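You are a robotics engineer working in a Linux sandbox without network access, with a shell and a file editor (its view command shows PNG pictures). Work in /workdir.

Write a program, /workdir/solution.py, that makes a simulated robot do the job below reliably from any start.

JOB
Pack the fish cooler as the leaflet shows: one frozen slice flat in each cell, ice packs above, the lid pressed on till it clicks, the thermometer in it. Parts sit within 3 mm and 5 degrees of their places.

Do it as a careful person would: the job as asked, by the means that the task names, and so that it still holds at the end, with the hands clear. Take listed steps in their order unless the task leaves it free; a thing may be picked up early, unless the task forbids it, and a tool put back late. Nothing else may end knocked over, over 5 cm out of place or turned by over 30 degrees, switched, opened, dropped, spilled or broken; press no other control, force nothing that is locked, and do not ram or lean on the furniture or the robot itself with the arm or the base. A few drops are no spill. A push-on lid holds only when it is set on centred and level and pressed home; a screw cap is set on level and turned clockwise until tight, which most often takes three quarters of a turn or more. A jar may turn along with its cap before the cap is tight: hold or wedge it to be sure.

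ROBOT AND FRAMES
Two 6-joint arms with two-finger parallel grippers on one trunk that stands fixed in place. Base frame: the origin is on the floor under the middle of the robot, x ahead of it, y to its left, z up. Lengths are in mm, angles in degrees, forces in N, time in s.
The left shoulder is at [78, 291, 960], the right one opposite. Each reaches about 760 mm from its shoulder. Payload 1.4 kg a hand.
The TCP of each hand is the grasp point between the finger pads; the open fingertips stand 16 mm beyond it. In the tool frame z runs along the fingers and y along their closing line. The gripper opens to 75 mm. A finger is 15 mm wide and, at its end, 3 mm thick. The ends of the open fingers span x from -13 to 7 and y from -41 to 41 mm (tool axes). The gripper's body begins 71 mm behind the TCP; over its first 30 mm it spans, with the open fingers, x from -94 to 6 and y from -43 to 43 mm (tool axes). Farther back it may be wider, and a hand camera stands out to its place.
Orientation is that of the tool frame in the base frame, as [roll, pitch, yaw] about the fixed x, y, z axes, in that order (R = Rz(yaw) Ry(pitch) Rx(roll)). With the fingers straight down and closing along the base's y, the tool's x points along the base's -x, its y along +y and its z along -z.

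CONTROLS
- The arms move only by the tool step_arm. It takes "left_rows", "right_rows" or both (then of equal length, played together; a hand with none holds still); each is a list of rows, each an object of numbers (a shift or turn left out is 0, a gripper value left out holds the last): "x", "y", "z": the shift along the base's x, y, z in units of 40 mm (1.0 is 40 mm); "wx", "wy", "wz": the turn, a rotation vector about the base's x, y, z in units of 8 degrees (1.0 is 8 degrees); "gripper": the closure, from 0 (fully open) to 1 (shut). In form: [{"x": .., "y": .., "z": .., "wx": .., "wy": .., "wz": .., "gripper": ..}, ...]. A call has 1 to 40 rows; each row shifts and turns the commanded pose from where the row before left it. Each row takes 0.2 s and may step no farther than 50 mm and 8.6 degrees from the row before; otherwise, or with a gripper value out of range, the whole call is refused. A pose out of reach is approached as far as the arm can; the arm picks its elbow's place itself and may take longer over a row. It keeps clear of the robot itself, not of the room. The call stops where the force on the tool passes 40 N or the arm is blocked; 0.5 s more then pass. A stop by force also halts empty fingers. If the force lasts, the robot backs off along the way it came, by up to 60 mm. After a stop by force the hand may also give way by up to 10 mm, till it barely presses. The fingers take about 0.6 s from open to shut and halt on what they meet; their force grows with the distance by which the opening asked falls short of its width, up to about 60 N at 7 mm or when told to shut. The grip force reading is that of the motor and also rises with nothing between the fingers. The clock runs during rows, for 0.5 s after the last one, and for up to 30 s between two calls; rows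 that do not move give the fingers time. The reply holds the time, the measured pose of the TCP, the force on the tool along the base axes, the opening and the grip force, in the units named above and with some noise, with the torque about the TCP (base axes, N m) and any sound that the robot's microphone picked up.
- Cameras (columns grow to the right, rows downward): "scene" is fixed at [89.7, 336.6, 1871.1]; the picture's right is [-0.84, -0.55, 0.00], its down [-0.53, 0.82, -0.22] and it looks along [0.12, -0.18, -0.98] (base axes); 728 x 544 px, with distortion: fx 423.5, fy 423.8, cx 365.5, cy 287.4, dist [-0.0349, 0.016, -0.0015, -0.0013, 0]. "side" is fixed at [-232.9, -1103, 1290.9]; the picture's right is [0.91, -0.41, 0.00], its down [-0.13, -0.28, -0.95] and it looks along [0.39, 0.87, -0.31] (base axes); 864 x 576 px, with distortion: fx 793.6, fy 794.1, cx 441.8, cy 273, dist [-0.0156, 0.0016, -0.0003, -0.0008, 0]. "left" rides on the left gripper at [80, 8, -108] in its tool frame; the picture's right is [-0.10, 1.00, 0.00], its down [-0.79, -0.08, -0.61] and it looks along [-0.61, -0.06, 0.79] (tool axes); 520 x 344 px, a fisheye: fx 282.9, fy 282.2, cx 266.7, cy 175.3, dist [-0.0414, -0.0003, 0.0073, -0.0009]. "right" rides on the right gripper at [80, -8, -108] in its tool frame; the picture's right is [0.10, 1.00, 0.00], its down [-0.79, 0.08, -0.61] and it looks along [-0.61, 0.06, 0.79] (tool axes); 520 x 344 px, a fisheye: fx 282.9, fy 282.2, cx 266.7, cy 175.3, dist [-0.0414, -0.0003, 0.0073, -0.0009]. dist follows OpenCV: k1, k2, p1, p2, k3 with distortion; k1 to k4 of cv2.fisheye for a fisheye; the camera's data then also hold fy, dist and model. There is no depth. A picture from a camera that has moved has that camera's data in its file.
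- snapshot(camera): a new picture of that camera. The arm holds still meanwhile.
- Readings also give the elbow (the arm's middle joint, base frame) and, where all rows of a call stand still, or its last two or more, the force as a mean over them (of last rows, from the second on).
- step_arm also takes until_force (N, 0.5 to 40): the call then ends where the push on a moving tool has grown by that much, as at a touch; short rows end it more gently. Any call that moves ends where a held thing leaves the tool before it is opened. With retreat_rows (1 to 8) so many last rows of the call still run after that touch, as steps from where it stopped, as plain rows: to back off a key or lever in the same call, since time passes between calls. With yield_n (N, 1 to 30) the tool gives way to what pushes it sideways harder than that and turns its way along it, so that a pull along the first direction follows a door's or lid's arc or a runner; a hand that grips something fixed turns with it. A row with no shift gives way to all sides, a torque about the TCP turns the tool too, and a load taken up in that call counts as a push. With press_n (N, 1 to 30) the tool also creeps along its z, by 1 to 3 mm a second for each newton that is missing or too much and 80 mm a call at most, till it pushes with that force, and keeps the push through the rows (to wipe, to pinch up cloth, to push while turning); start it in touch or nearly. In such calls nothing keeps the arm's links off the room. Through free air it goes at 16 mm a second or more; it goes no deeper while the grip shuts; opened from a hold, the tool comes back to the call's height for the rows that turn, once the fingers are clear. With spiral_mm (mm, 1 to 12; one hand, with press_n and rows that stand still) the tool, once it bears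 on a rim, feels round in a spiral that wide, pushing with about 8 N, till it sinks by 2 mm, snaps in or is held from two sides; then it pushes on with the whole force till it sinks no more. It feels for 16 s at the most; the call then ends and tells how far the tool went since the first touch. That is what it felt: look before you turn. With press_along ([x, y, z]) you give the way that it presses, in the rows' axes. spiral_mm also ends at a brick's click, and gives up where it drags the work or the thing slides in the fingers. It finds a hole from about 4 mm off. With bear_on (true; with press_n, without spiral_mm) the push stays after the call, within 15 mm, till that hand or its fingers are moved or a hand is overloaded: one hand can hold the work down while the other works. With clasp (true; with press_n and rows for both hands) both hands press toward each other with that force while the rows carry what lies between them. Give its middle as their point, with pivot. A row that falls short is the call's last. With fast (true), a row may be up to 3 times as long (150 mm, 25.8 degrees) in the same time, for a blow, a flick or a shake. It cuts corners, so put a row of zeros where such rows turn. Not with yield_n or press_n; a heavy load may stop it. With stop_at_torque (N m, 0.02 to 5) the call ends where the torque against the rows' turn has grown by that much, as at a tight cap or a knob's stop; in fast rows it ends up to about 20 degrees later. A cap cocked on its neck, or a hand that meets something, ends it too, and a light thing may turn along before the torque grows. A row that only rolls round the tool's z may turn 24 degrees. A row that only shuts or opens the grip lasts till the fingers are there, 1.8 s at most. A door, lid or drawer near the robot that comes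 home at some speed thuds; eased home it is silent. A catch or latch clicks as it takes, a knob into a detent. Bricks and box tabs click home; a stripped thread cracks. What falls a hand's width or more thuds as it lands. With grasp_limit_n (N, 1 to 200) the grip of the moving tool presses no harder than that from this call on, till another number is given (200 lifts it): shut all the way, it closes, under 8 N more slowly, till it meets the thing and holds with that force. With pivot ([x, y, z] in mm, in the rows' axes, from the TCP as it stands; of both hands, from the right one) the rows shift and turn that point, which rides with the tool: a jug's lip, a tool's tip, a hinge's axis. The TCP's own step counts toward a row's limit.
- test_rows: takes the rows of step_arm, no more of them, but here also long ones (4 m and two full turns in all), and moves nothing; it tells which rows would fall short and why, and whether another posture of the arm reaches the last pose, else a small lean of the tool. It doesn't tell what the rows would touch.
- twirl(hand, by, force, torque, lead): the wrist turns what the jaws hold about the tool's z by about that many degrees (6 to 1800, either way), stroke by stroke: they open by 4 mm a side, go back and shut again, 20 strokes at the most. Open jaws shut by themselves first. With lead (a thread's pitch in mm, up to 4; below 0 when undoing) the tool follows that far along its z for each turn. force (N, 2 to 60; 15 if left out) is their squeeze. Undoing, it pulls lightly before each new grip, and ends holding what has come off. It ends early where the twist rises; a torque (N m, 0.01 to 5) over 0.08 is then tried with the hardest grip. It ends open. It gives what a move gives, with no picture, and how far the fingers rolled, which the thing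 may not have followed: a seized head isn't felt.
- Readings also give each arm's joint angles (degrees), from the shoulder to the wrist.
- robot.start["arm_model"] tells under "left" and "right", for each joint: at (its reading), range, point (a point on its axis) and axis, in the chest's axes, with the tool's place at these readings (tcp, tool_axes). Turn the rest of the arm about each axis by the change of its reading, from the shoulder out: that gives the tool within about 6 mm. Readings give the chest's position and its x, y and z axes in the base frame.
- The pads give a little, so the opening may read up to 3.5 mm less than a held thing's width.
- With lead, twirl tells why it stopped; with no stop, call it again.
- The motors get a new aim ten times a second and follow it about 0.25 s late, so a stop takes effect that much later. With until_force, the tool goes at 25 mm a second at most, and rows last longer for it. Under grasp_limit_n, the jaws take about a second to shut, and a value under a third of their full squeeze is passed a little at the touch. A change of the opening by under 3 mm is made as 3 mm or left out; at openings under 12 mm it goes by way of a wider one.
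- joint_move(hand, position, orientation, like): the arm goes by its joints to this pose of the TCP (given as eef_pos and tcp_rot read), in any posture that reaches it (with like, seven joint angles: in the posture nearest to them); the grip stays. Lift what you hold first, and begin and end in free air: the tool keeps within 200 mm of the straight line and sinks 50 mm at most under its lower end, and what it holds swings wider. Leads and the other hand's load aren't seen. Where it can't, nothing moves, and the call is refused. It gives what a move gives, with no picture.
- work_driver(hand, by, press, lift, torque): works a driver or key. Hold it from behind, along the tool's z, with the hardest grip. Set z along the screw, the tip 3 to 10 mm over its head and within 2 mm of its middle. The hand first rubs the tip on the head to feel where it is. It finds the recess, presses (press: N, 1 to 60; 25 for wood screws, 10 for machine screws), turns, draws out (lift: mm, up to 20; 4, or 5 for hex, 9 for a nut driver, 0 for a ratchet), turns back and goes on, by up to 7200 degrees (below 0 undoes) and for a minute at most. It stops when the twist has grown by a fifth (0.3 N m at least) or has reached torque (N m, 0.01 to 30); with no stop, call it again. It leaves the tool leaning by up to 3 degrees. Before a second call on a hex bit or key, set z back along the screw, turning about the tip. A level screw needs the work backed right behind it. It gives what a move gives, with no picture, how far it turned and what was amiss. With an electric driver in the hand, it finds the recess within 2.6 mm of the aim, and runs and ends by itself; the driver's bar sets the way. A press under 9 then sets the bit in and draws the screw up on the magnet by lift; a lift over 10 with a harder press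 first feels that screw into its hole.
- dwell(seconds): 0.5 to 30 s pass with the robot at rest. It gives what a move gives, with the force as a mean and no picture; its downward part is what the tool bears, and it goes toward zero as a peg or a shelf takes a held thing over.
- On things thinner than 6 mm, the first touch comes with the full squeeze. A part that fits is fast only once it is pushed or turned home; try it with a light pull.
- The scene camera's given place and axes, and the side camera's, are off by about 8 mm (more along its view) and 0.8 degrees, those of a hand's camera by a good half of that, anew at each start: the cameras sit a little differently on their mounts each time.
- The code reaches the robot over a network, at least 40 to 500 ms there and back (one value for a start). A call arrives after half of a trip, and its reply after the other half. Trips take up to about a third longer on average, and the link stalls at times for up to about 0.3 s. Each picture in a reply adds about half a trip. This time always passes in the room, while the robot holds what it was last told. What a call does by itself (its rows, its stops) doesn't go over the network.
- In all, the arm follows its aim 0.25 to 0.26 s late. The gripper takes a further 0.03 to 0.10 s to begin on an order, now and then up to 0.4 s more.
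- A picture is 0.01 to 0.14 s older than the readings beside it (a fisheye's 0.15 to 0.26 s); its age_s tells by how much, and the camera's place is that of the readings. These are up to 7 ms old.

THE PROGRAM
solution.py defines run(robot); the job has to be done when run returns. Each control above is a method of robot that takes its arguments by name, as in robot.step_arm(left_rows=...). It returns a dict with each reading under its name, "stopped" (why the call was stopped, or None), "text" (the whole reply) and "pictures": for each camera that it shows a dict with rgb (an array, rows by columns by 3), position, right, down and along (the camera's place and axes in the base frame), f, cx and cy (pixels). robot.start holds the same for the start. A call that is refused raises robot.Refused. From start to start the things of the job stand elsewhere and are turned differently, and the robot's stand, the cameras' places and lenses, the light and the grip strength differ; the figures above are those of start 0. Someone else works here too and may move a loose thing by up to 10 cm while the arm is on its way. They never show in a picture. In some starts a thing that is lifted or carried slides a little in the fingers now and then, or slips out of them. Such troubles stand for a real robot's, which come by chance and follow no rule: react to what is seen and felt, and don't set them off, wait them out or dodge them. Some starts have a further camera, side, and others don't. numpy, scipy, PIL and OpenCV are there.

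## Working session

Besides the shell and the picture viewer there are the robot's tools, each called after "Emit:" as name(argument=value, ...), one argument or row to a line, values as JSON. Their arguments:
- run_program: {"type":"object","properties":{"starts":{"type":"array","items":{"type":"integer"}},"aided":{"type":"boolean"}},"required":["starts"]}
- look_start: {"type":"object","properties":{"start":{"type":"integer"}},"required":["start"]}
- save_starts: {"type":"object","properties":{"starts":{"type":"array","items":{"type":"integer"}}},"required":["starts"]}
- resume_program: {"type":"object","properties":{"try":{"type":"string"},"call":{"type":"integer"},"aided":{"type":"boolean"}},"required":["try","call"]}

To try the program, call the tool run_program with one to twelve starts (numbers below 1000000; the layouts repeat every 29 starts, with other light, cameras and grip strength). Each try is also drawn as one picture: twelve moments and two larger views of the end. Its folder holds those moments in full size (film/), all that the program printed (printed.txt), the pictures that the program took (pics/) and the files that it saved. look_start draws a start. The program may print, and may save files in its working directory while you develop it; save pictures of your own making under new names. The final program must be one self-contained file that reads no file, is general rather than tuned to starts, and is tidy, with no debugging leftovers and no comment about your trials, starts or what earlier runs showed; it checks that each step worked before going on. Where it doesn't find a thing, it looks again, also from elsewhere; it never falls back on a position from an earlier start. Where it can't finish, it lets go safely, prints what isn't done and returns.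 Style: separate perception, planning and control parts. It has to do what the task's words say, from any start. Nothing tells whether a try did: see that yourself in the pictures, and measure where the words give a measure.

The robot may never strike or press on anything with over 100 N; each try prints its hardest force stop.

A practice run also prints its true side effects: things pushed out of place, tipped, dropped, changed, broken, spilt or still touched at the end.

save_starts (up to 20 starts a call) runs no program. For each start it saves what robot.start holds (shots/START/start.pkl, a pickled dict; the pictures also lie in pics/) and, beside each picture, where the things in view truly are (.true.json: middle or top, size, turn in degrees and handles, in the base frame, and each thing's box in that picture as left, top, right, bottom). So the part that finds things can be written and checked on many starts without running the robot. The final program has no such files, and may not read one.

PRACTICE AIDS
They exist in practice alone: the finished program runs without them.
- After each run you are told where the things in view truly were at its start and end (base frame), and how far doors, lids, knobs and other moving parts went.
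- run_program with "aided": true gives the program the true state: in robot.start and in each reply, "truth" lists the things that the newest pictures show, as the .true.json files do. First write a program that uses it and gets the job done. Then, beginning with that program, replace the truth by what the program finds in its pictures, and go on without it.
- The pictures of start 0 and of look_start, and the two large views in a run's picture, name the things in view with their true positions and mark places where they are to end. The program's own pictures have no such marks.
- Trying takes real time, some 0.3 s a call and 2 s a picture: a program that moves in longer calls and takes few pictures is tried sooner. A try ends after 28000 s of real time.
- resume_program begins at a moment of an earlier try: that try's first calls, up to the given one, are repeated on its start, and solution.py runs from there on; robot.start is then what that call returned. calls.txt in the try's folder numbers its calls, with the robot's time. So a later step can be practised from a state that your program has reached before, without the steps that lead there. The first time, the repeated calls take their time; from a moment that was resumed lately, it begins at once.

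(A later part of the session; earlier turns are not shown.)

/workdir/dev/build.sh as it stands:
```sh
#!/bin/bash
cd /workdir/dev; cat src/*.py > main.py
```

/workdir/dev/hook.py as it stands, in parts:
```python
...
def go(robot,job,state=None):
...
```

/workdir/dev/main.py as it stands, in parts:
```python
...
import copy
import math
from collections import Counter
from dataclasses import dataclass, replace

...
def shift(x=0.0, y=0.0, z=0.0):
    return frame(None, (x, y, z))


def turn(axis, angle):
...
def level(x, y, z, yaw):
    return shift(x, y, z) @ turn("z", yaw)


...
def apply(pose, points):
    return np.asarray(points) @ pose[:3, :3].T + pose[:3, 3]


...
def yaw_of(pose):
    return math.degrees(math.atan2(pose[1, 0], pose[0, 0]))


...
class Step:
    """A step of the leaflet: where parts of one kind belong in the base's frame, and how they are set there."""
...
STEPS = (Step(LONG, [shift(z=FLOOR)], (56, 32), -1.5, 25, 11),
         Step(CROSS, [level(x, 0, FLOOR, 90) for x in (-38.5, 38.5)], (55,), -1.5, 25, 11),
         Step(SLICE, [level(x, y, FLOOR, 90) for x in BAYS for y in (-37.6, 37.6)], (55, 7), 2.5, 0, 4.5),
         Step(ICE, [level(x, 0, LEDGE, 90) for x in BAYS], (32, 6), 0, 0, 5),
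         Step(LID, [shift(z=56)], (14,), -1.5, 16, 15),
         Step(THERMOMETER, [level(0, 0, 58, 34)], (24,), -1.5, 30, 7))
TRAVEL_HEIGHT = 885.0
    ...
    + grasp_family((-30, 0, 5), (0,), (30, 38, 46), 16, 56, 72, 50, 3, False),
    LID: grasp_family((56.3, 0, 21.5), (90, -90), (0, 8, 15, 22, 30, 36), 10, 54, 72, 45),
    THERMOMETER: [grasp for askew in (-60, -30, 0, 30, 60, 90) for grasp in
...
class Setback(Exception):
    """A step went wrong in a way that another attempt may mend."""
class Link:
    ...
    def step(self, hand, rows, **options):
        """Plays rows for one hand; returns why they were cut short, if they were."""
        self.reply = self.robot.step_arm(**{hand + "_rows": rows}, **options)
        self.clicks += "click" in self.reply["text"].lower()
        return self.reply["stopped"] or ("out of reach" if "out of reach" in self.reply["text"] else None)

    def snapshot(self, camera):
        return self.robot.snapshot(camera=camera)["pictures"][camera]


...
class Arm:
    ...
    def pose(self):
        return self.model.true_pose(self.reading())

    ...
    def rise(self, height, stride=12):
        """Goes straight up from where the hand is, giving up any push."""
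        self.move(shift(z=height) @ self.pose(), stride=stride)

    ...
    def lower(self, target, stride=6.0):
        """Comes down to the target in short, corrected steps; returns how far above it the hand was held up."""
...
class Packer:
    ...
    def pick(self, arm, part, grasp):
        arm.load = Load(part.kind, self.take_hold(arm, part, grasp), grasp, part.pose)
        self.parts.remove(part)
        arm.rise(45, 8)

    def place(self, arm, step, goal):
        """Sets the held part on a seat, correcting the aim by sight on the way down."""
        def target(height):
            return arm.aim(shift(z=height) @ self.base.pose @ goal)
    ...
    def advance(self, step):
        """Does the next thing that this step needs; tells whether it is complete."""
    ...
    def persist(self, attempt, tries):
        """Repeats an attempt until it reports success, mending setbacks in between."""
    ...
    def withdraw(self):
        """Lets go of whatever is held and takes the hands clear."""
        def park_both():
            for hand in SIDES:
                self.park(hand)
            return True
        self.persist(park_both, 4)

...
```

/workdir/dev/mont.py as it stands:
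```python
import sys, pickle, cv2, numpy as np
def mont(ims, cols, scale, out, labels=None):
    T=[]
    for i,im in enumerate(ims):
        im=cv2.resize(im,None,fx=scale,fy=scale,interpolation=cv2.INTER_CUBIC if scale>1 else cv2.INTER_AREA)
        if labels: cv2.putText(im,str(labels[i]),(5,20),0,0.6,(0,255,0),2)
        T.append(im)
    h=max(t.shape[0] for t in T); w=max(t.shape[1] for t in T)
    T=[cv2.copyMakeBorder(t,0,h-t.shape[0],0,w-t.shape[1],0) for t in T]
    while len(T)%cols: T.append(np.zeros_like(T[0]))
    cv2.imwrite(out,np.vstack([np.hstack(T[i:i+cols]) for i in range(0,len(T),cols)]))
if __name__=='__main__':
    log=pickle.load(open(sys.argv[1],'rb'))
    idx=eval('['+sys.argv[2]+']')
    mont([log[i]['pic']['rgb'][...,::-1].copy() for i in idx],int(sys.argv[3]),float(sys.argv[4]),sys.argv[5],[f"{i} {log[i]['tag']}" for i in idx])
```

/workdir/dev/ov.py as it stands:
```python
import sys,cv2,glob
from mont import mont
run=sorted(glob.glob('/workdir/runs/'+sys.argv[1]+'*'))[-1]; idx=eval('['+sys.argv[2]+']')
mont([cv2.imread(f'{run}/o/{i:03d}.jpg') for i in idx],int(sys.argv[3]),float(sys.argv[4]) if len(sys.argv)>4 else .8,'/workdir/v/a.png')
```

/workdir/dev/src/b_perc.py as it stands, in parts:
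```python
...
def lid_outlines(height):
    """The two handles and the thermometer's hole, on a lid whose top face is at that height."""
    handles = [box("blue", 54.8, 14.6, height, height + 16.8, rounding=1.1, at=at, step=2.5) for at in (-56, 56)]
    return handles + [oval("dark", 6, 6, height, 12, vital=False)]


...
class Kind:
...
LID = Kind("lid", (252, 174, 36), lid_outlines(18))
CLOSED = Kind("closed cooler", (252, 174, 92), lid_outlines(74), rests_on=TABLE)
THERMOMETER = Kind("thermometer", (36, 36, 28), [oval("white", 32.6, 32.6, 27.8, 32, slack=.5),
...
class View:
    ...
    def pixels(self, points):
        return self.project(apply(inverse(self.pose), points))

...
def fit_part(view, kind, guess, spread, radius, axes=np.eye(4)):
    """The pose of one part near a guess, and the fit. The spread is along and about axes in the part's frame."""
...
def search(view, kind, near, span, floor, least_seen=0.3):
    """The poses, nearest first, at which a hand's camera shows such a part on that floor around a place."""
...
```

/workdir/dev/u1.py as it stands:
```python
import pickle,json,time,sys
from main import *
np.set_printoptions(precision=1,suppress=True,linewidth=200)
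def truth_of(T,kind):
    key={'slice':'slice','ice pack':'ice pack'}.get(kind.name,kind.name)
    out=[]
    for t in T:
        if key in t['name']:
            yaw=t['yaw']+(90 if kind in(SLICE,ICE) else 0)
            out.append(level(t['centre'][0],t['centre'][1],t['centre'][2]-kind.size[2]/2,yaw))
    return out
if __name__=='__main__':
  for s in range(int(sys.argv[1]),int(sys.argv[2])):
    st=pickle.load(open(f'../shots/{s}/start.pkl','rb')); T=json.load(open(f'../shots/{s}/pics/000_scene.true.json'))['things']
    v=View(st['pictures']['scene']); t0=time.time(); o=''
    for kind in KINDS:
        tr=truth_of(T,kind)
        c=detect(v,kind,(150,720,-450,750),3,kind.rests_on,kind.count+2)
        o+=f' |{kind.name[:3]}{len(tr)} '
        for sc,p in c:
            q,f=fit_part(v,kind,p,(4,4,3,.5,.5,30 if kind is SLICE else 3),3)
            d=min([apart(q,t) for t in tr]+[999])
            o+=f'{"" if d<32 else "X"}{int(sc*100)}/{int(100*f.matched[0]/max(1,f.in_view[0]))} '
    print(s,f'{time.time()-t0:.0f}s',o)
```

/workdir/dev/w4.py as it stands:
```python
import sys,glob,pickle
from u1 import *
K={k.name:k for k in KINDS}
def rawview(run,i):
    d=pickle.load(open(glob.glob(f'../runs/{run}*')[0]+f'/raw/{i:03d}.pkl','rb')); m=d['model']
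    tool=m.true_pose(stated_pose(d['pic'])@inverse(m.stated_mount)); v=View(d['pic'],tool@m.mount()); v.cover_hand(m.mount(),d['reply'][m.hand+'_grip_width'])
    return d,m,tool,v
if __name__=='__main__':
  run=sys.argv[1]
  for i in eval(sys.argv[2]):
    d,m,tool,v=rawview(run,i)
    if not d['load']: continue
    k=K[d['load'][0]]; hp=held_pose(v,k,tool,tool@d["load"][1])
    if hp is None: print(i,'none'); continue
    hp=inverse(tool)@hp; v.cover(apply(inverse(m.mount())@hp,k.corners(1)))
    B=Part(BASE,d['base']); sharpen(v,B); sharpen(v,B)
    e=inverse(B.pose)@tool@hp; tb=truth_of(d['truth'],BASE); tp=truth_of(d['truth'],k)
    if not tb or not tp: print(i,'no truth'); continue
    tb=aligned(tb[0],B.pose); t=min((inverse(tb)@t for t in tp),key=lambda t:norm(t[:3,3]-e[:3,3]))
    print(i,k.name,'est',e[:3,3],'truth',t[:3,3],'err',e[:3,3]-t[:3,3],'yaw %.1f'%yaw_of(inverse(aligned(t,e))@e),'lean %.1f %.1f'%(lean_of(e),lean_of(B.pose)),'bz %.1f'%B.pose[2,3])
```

View /workdir/v/a.png

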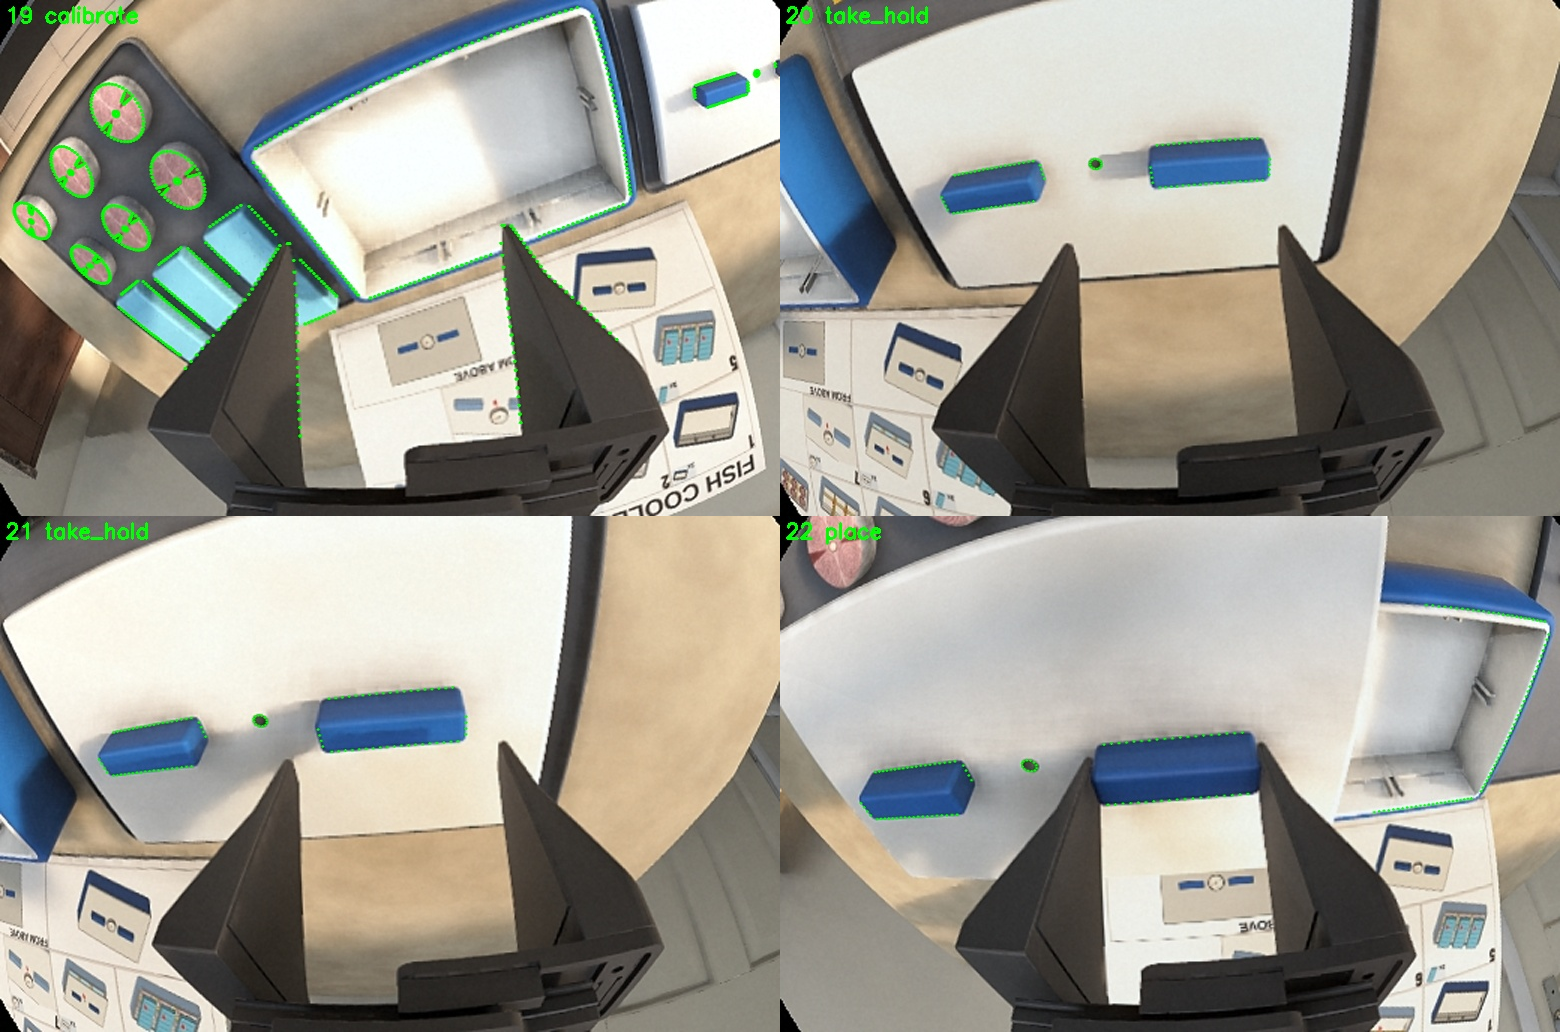

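```bash
cd /workdir/dev; cat > ed.py <<'E'
class Ed:
    def __init__(s,p): s.p=p; s.s=open(p).read()
    def rep(s,a,b,n=1):
        assert s.s.count(a)==n,(s.s.count(a),a); s.s=s.s.replace(a,b); return s
    def between(s,a,b,new):
        i=s.s.index(a); j=s.s.index(b,i) if b else len(s.s); s.s=s.s[:i]+new+s.s[j:]; return s
    def __enter__(s): return s
    def __exit__(s,t,*a):
        if t is None: open(s.p,'w').write(s.s)
A,B,C,D,E='src/a_head.py','src/b_perc.py','src/c_kin.py','src/d_plan.py','src/e_ctrl.py'
E
python3 - <<'X'
from ed import *
with Ed(D) as e:
    e.rep('Step(LID, [shift(z=56)], (14,), -1.5, 16, 15)','Step(LID, [shift(z=60)], (12,), -1.5, 12, 15)')
    e.rep('10, 54, 72, 45)','10, 56, 72, 45)')
X
./build.sh; cat > ../solution.py <<'E'
import sys; sys.path.insert(0,'/workdir/dev')
import hook
from main import *
def job(P):
    for st in STEPS[4:]: print(P.persist(lambda: P.advance(st),4))
    P.withdraw()
def run(robot):
    hook.ST['max_sb']=2
    hook.go(robot,job,'/workdir/runs/012_start0/state_43.pkl')
E
```

```text
(no output)
```

Emit:
resume_program(
  try="012_start0",
  call=43,
  aided=true,
)

```text
start 0: the program ran to its end; ended at 270 s after 80 calls; force stops 0; side effects: cool lid is still touched; picture: runs/013_start0/film.png
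truly, at the start (base frame, mm): blue cooler base middle [415.0, 180.0, 771.0], turned -90.0 degrees; long divider middle [314.0, 478.0, 756.0], turned -89.0 degrees; cross divider middle [273.0, 523.0, 765.0], turned -89.0 degrees; cross divider middle [233.0, 523.0, 765.0], turned -89.0 degrees; frozen fish slice middle [249.0, -39.0, 753.0], turned -78.0 degrees; frozen fish slice middle [256.0, -130.0, 753.0], turned -92.0 degrees; frozen fish slice middle [256.0, -243.0, 753.0], turned 120.0 degrees; frozen fish slice middle [331.0, -32.0, 753.0], turned -95.0 degrees; frozen fish slice middle [338.0, -124.0, 753.0], turned -81.0 degrees; frozen fish slice middle [346.0, -215.0, 753.0], turned 90.0 degrees; ice pack middle [461.0, -22.0, 754.0], turned -86.0 degrees; ice pack middle [468.0, -114.0, 754.0], turned -86.0 degrees; ice pack middle [475.0, -206.0, 754.0], turned -86.0 degrees; round thermometer middle [255.0, 388.0, 761.0], turned -89.0 degrees; white cooler lid middle [442.0, 480.0, 762.0], turned -89.0 degrees; right fish tray middle [382.0, -121.0, 745.0], turned -86.0 degrees
truly, at the end (base frame, mm): blue cooler base middle [364.0, 31.0, 800.0], turned -89.0 degrees; long divider middle [314.0, 478.0, 756.0], turned -89.0 degrees; cross divider middle [273.0, 523.0, 765.0], turned -89.0 degrees; cross divider middle [233.0, 523.0, 765.0], turned -89.0 degrees; frozen fish slice middle [249.0, -39.0, 753.0], turned -78.0 degrees; frozen fish slice middle [256.0, -131.0, 753.0], turned -92.0 degrees; frozen fish slice middle [255.0, -244.0, 753.0], turned 119.0 degrees; frozen fish slice middle [332.0, -33.0, 753.0], turned -95.0 degrees; frozen fish slice middle [338.0, -125.0, 753.0], turned -81.0 degrees; frozen fish slice middle [346.0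, -216.0, 753.0], turned 90.0 degrees; ice pack middle [453.0, -119.0, 754.0], turned -86.0 degrees; ice pack middle [465.0, -174.0, 754.0], turned -86.0 degrees; ice pack middle [477.0, -229.0, 754.0], turned -86.0 degrees; round thermometer middle [255.0, 388.0, 761.0], turned -89.0 degrees; white cooler lid middle [365.0, 27.0, 845.0], turned -89.0 degrees; right fish tray middle [381.0, -122.0, 745.0], turned -86.0 degrees
Setback: the lid does not click.
Setback: the cooler is not where it was.
ABORTED after too many setbacks
```

```bash
cd /workdir/dev; cat ../runs/013_start0/log.txt | cut -c1-170 | sed -n 14,75p
```

```text
[67/175s]    load m84/84/92 s1.3 [ 0.4 -0.5 -0.2  0.7 -0.3  0. ]
[67/175s]    refit base m84/84/182 s1.3 (416.0 166.0 739.5 y90.3 l0.4) d[-0.3  0.3 -0.5  0.4  0.2 -0.2]
[69/180s]    lower 1 [ 1.1 -1.5  0.9 -0.4 -0.5 -0.1] lag -1.3 [-1.4, 0.0, -2.6]
[70/181s]    settle 1 [-0.2 -0.   1.4  0.2 -0.2  0.1] lag -2.5 
[71/181s] PIC 3 left place
[71/181s]    load m84/84/92 s0.6 [ 0.2  0.1  0.1  0.  -0.1  0.1]
[71/181s]    settle 0 [-0.1 -0.2 -0.8  0.2 -0.2  0. ] lag -2.5 
[80/195s]    lower 9 [-0.3 -0.7 -1.2  0.   0.  -0.1] lag 10.4 [2.5, -0.8, 9.8]
[81/196s]       p (414.0 222.3 833.9 y-179.8 l171.6) lag 17.5 [2.8, 0.0, 10.9]
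[82/198s]    PRESS 12 clicks 0 (413.9 222.7 834.8 y-179.7 l171.7) -> (414.1 222.6 835.2 y-179.8 l171.6)
[83/199s]    grip 72 -> 71.5 0.2
[84/202s] STATE 84 lid
[85/204s]    grip 30 -> 29.5 0.0
[87/210s] PIC 4 left close
[87/210s]    refit lid m92/92/92 s1.7 (417.3 167.3 801.4 y90.0 l0.1) d[ 1.2 -0.9  1.9 -0.4 -0.1 -0.3]
[89/214s]    settle 1 [ 0.1 -0.3 -1.   0.   0.2  0.2] lag 1.0 
[93/220s]    lower 4 [ 0.1 -0.3  2.3 -0.2  0.1 -0.3] lag 0.1 [1.7, -0.9, 0.4]
[94/221s]       p (417.4 166.5 830.2 y90.4 l179.9) lag 7.2 [0.1, -1.1, 4.2]
[95/223s]       p (417.6 166.9 829.8 y90.4 l179.8) lag 14.8 [1.1, -1.4, 8.9]
[96/224s]       p (417.8 166.9 829.0 y90.4 l179.6) lag 22.0 [1.4, -1.2, 13.5]
[97/226s]       p (417.9 166.7 828.6 y90.4 l179.2) lag 29.5 [0.2, -1.9, 17.8]
[98/227s]    !! None ['heard: snap']
[98/227s]       p (417.4 166.6 826.8 y90.4 l179.1) lag 35.7 [0.1, -1.6, 20.4]
[99/229s]       p (417.3 166.4 826.1 y90.4 l179.0) lag 43.0 [-1.9, -1.3, 24.2]
[100/230s]       p (417.5 166.0 825.8 y90.3 l178.4) lag 50.7 [-3.8, -1.3, 26.1]
[101/232s]       p (417.0 166.2 824.5 y90.3 l178.2) lag 57.3 [-4.4, -1.7, 31.0]
[102/233s]       p (416.3 166.6 820.8 y90.3 l178.2) lag 61.6 [-4.8, -0.2, 33.9]
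[103/235s]    PRESS 60 clicks 0 (417.2 166.2 831.1 y90.3 l179.9) -> (417.2 166.4 829.1 y90.3 l178.6)
[104/237s] SETBACK the lid does not click
[104/237s] STATE 104 lid
[104/237s] MOVE lid left tilt 8 cost 0.2 (417.3 167.3 801.4 y90.0 l0.1) -> (0.0 0.0 60.0 y0.0 l0.0) seat 0
[105/239s]    grip 72 -> 72.1 0.1
[107/245s] PIC 5 left take_hold
[107/245s]    refit lid m92/92/92 s1.0 (416.2 168.1 800.1 y90.3 l0.1) d[ 0.7  1.1 -1.3  0.  -0.1  0.3]
[109/249s]    settle 1 [-0.4 -0.1  1.1 -0.  -0.   0.2] lag 0.7 
[110/249s] PIC 6 left take_hold
[110/249s]    refit lid m92/92/92 s1.6 (416.0 166.5 799.5 y90.0 l0.2) d[-1.6  0.2 -0.6 -0.  -0.1 -0.2]
[112/253s]    settle 2 [ 0.   0.6 -0.2  0.1 -0.  -0. ] lag 2.1 
[116/258s]    lower 4 [ 1.  -0.3  0.2 -0.  -0.  -0. ] lag 0.9 [-0.6, 0.3, 0.2]
[117/260s]    settle 1 [-0.1 -0.1 -0.1 -0.1  0.1 -0. ] lag 1.0 
[118/262s]    grip 0 -> 56.5 41.3
[121/267s] PIC 7 left place
[121/267s]    load m82/84/92 s1.3 [ 0.4 -0.1 -1.   0.5 -0.2 -0. ]
[121/267s]    refit base m19/75/182 s0.4 NONE
[121/267s] SETBACK the cooler is not where it was
[123/269s] PIC 8 left place
[123/269s]    load m84/84/92 s0.6 [ 0.2  0.1  0.1  0.2 -0.   0. ]
[123/269s]    refit base m19/75/182 s0.4 NONE
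[123/269s] SETBACK the cooler is not where it was
[123/269s] END cpu 1
```

```bash
cd /workdir/dev; python3 - <<'X'
from ed import *
with Ed(A) as e:
    e.rep('import math\n','import math\nimport re\n')
with Ed(B) as e:
    e.rep('CLOSED = Kind("closed cooler", (252, 174, 92), lid_outlines(74)','CLOSED = Kind("closed cooler", (252, 174, 94), lid_outlines(76)')
with Ed(D) as e:
    e.rep('[level(0, 0, 58, 34)]','[level(0, 0, 60, 34)]')
with Ed(E) as e:
    e.rep('''        self.clicks += "click" in self.reply["text"].lower()
''','''        self._listen(self.reply)
''')
    e.rep('''        return self.robot.snapshot(camera=camera)["pictures"][camera]
''','''        reply = self.robot.snapshot(camera=camera)
        self._listen(reply)
        return reply["pictures"][camera]

    def _listen(self, reply):
        self.clicks += bool(re.search(r"heard:.*(click|snap)", reply.get("text", "")))
''')
    e.rep('''        self.parts.remove(part)
        arm.rise(45, 8)
''','''        self.parts.remove(part)
        grasped_at = arm.pose()[2, 3]
        arm.rise(45, 8)
        if arm.pose()[2, 3] < grasped_at + 28:
            raise Setback(f"the {part.kind.name} does not come free")
''')
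X
./build.sh
```

```text
(no output)
```

Emit:
resume_program(
  try="012_start0",
  call=43,
  aided=true,
)

```text
start 0: the program ran to its end; ended at 307 s after 97 calls; force stops 0; side effects: none; picture: runs/014_start0/film.png
truly, at the start (base frame, mm): blue cooler base middle [415.0, 180.0, 771.0], turned -90.0 degrees; long divider middle [314.0, 478.0, 756.0], turned -89.0 degrees; cross divider middle [273.0, 523.0, 765.0], turned -89.0 degrees; cross divider middle [233.0, 523.0, 765.0], turned -89.0 degrees; frozen fish slice middle [249.0, -39.0, 753.0], turned -78.0 degrees; frozen fish slice middle [256.0, -130.0, 753.0], turned -92.0 degrees; frozen fish slice middle [256.0, -243.0, 753.0], turned 120.0 degrees; frozen fish slice middle [331.0, -32.0, 753.0], turned -95.0 degrees; frozen fish slice middle [338.0, -124.0, 753.0], turned -81.0 degrees; frozen fish slice middle [346.0, -215.0, 753.0], turned 90.0 degrees; ice pack middle [461.0, -22.0, 754.0], turned -86.0 degrees; ice pack middle [468.0, -114.0, 754.0], turned -86.0 degrees; ice pack middle [475.0, -206.0, 754.0], turned -86.0 degrees; round thermometer middle [255.0, 388.0, 761.0], turned -89.0 degrees; white cooler lid middle [442.0, 480.0, 762.0], turned -89.0 degrees; right fish tray middle [382.0, -121.0, 745.0], turned -86.0 degrees
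truly, at the end (base frame, mm): blue cooler base middle [416.0, 181.0, 771.0], turned -90.0 degrees; long divider middle [313.0, 478.0, 756.0], turned -89.0 degrees; cross divider middle [273.0, 523.0, 765.0], turned -90.0 degrees; cross divider middle [233.0, 523.0, 765.0], turned -89.0 degrees; frozen fish slice middle [249.0, -39.0, 753.0], turned -78.0 degrees; frozen fish slice middle [256.0, -130.0, 753.0], turned -92.0 degrees; frozen fish slice middle [256.0, -243.0, 753.0], turned 120.0 degrees; frozen fish slice middle [331.0, -32.0, 753.0], turned -95.0 degrees; frozen fish slice middle [338.0, -124.0, 753.0], turned -81.0 degrees; frozen fish slice middle [346.0, -215.0, 753.0], turned 90.0 degrees; ice pack middle [461.0, -22.0, 754.0], turned -86.0 degrees; ice pack middle [468.0, -114.0, 754.0], turned -86.0 degrees; ice pack middle [475.0, -206.0, 754.0], turned -86.0 degrees; round thermometer middle [416.0, 181.0, 813.0], turned -99.0 degrees; white cooler lid middle [416.0, 181.0, 816.0], turned -90.0 degrees; left fish tray middle [373.0, 479.0, 752.0], turned -90.0 degrees
True
True
```

```bash
cd /workdir/dev; sed -n '/STATE.*thermo/,$p' ../runs/014_start0/log.txt | cut -c1-170; grep -c . ../runs/014_start0/log.txt; grep PIC ../runs/014_start0/log.txt | tail -9;  python3 ov.py 014_start0 6,7,8,9 2 1.0
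```

```text
[97/226s] STATE 97 thermometer
[97/226s] MOVE thermometer left tilt 8 cost 0.2 (253.8 376.2 747.0 y140.0 l0.0) -> (0.0 0.0 60.0 y-146.0 l0.0) seat 0
[98/228s]    grip 52 -> 51.6 0.1
[101/239s] PIC 5 left take_hold
[101/239s]    refit thermometer m32/32/32 s0.9 (257.1 375.4 747.3 y-53.0 l0.0) d[ -3.1  -1.5   0.3  -0.    0.  167. ]
[103/248s]    settle 1 [-0.5 -0.9  0.1 -0.   0.2 -0.2] lag -1.8 
[104/248s] PIC 6 left take_hold
[104/248s]    refit thermometer m32/32/32 s0.7 (257.1 374.3 747.2 y-48.0 l0.1) d[ 0.8 -0.7 -0.1  0.   0.   5. ]
[107/253s]    settle 3 [-0.2 -0.1 -0.2  0.   0.   0. ] lag -0.6 
[110/257s]    lower 3 [-1.2 -0.2 -0.1  0.   0.  -0.1] lag 0.1 [-0.3, 0.6, 1.1]
[111/258s]    settle 1 [-0.2  0.2  0.7  0.   0.  -0.1] lag -0.6 
[112/260s]    grip 0 -> 34.5 22.9
[115/266s] PIC 7 left place
[115/266s]    load m21/21/32 s1.4 [-0.7  0.6 -1.3  0.3  0.6 -0. ]
[115/266s]    refit closed cooler m89/89/92 s2.0 (416.6 167.6 742.0 y90.3 l0.2) d[ 0.3  0.5  2.9  0.1 -0.   0.2]
[118/272s]    lower 2 [ 0.  -0.7  0.   0.2  0.1 -0.1] lag 0.3 [-1.0, 0.0, -0.6]
[118/272s]    settle 0 [ 0.  -0.7  0.   0.2  0.1 -0.1] lag 0.3 
[119/272s] PIC 8 left place
[119/272s]    load m21/21/32 s1.1 [-0.  -0.  -0.7  0.8  1.2 -0. ]
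[119/272s]    refit closed cooler m62/62/92 s0.9 (417.5 168.4 742.2 y90.4 l0.2) d[ 0.8 -1.   0.3  0.  -0.   0.1]
[121/275s]    settle 2 [ 0.2  0.5  1.1 -0.2 -0.1  0.3] lag -1.3 
[128/286s]    lower 7 [-0.4  0.5 -0.5  0.2 -0.1  0.1] lag 1.7 [0.3, 0.1, -0.5]
[129/287s]       p (418.2 168.1 835.3 y90.3 l169.7) lag 8.0 [0.7, -0.2, 5.6]
[130/288s]       p (418.6 168.4 834.4 y90.4 l169.9) lag 15.1 [0.1, -1.0, 8.9]
[131/290s]       p (418.5 168.1 833.2 y90.5 l169.8) lag 22.0 [0.0, -0.1, 12.6]
[132/291s]       p (418.7 167.8 832.5 y90.6 l169.9) lag 29.3 [-1.3, -0.9, 17.5]
[133/293s]       p (418.9 168.1 829.9 y90.7 l169.8) lag 34.7 [-1.9, -0.7, 20.5]
[134/294s]    PRESS 30 clicks 1 (418.1 168.5 837.0 y90.3 l169.7) -> (418.3 167.7 832.0 y90.8 l169.7)
[135/296s]    grip 41 -> 41.4 0.0
[136/298s] STATE 136 thermometer
[137/300s]    grip 75 -> 75.0 0.0
[139/301s] PIC 9 left examine
[139/301s]    refit closed cooler m92/92/92 s1.2 (417.6 170.7 743.5 y90.3 l0.3) d[ 2.3 -0.   1.3  0.  -0.2 -0. ]
[139/301s]    refit thermometer m30/32/32 s0.6 (417.7 171.8 803.4 y-57.7 l0.4) d[  1.2  -0.7  -0.1  -0.    0.  178. ]
[139/301s]   SEAT thermometer [0. 0.] [  1.2  -0.7  -0.1  -0.    0.  178. ] truth [  0.   0.  -1. -43.]
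[140/306s] END cpu 1
73
[49/144s] PIC 1 left take_hold
[65/171s] PIC 2 left place
[68/176s] PIC 3 left place
[84/205s] PIC 4 left close
[101/239s] PIC 5 left take_hold
[104/248s] PIC 6 left take_hold
[115/266s] PIC 7 left place
[119/272s] PIC 8 left place
[139/301s] PIC 9 left examine
```

View /workdir/v/a.png

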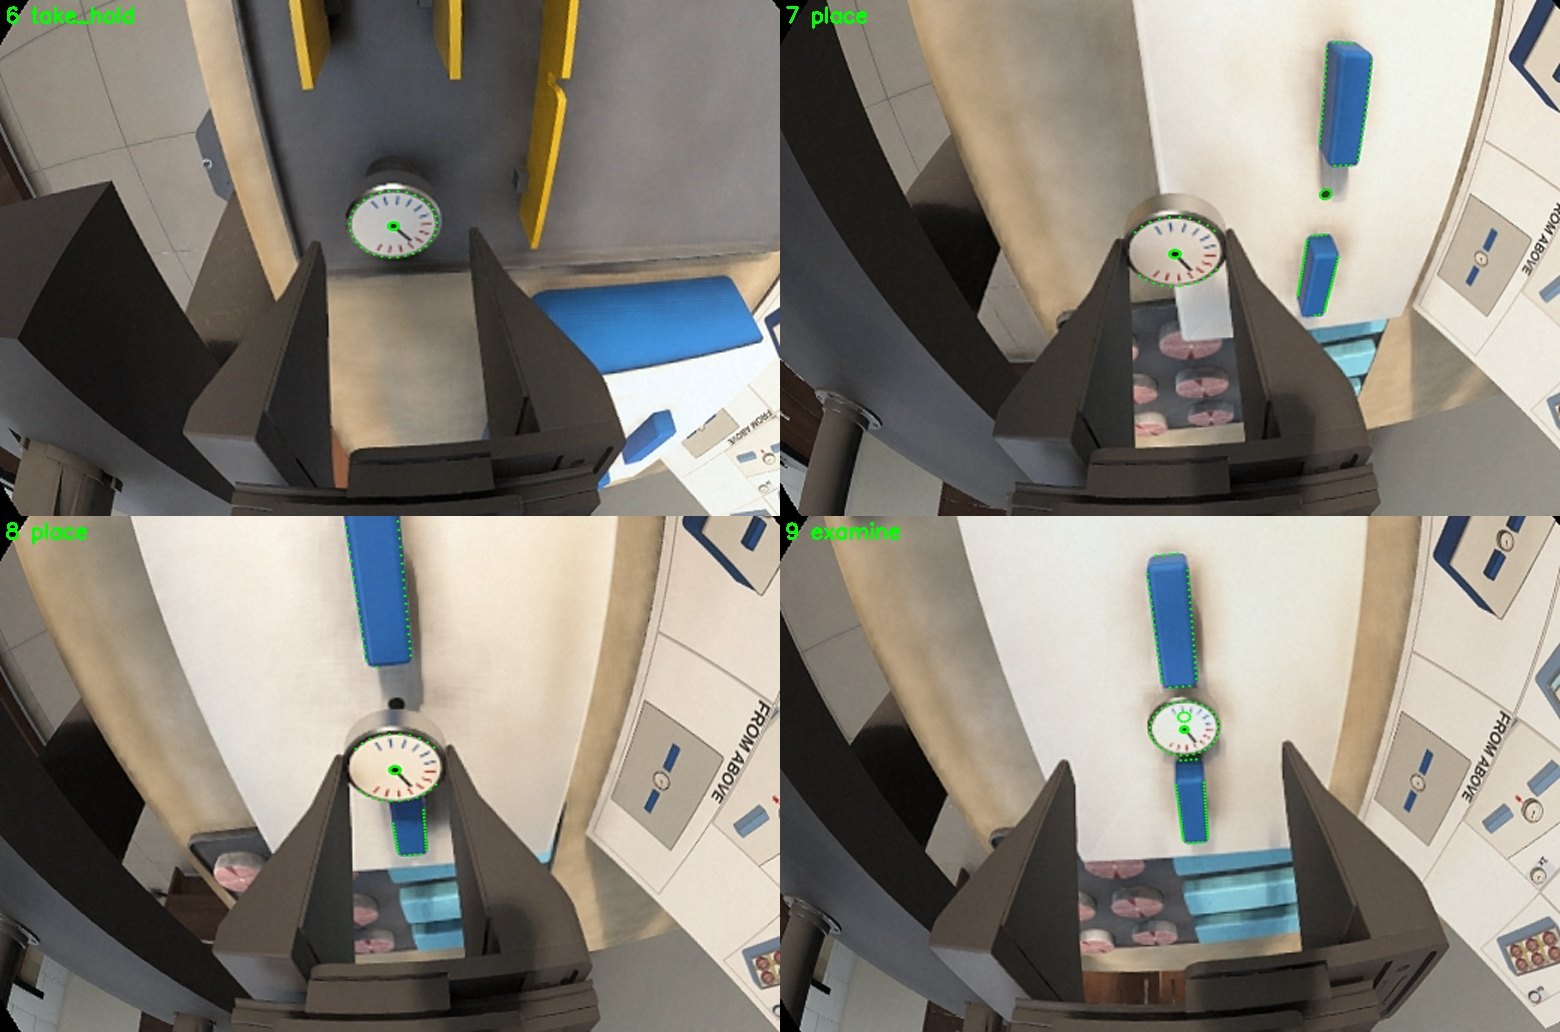

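View /workdir/runs/014_start0/film.png

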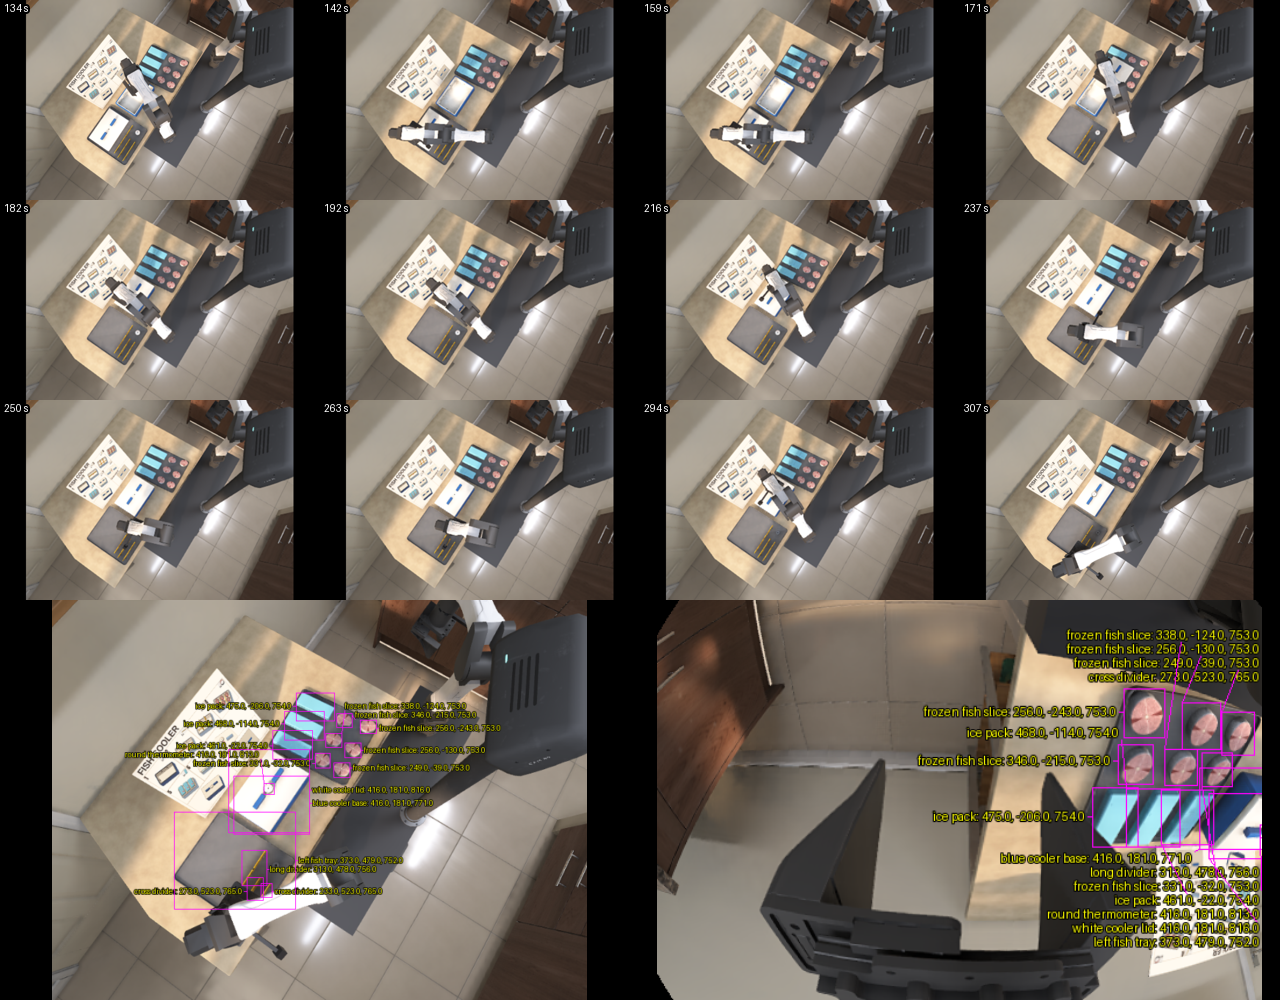

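```bash
cd /workdir/dev; cat > x1.py <<'E'
from w4 import *
from mont import mont
ims=[]
for i in (5,6,7,8,9):
    d,m,tool,v=rawview('014_start0',i)
    t=truth_of(d['truth'],THERMOMETER)[0]
    g=tool@d['load'][1] if d['load'] else shift(1.5,-12 if i<9 else -10,0 if i<9 else 3)@t
    p,r=fit_part(v,THERMOMETER,g,(4,4,3,1,1,.1),9); p,r=fit_part(v,THERMOMETER,p,(4,4,3,1,1,.1),4)
    p=p@turn('z',yaw_of(t)-yaw_of(p))
    x,y=np.meshgrid(np.linspace(-19,19,381),np.linspace(19,-19,381))
    u=v.pixels(apply(p,np.stack([x,y,x*0+27.8],-1))).astype(np.float32)
    im=cv2.remap(d['pic']['rgb'][...,::-1].copy(),u[...,0],u[...,1],cv2.INTER_CUBIC)
    for a in (30,40,50): cv2.line(im,(int(190+135*np.cos(np.radians(a))),int(190-135*np.sin(np.radians(a)))),(int(190+185*np.cos(np.radians(a))),int(190-185*np.sin(np.radians(a)))),(0,200,0),1)
    cv2.circle(im,(190,190),2,(0,255,0),-1)
    ims.append(im); print(i,yaw_of(t),r.matched)
mont(ims,5,1,'/workdir/v/a.png')
E
python3 x1.py
```

```text
5 -89.0 [29.]
6 -89.0 [32.]
7 -99.0 [21.]
8 -99.0 [21.]
9 -99.0 [32.]
```

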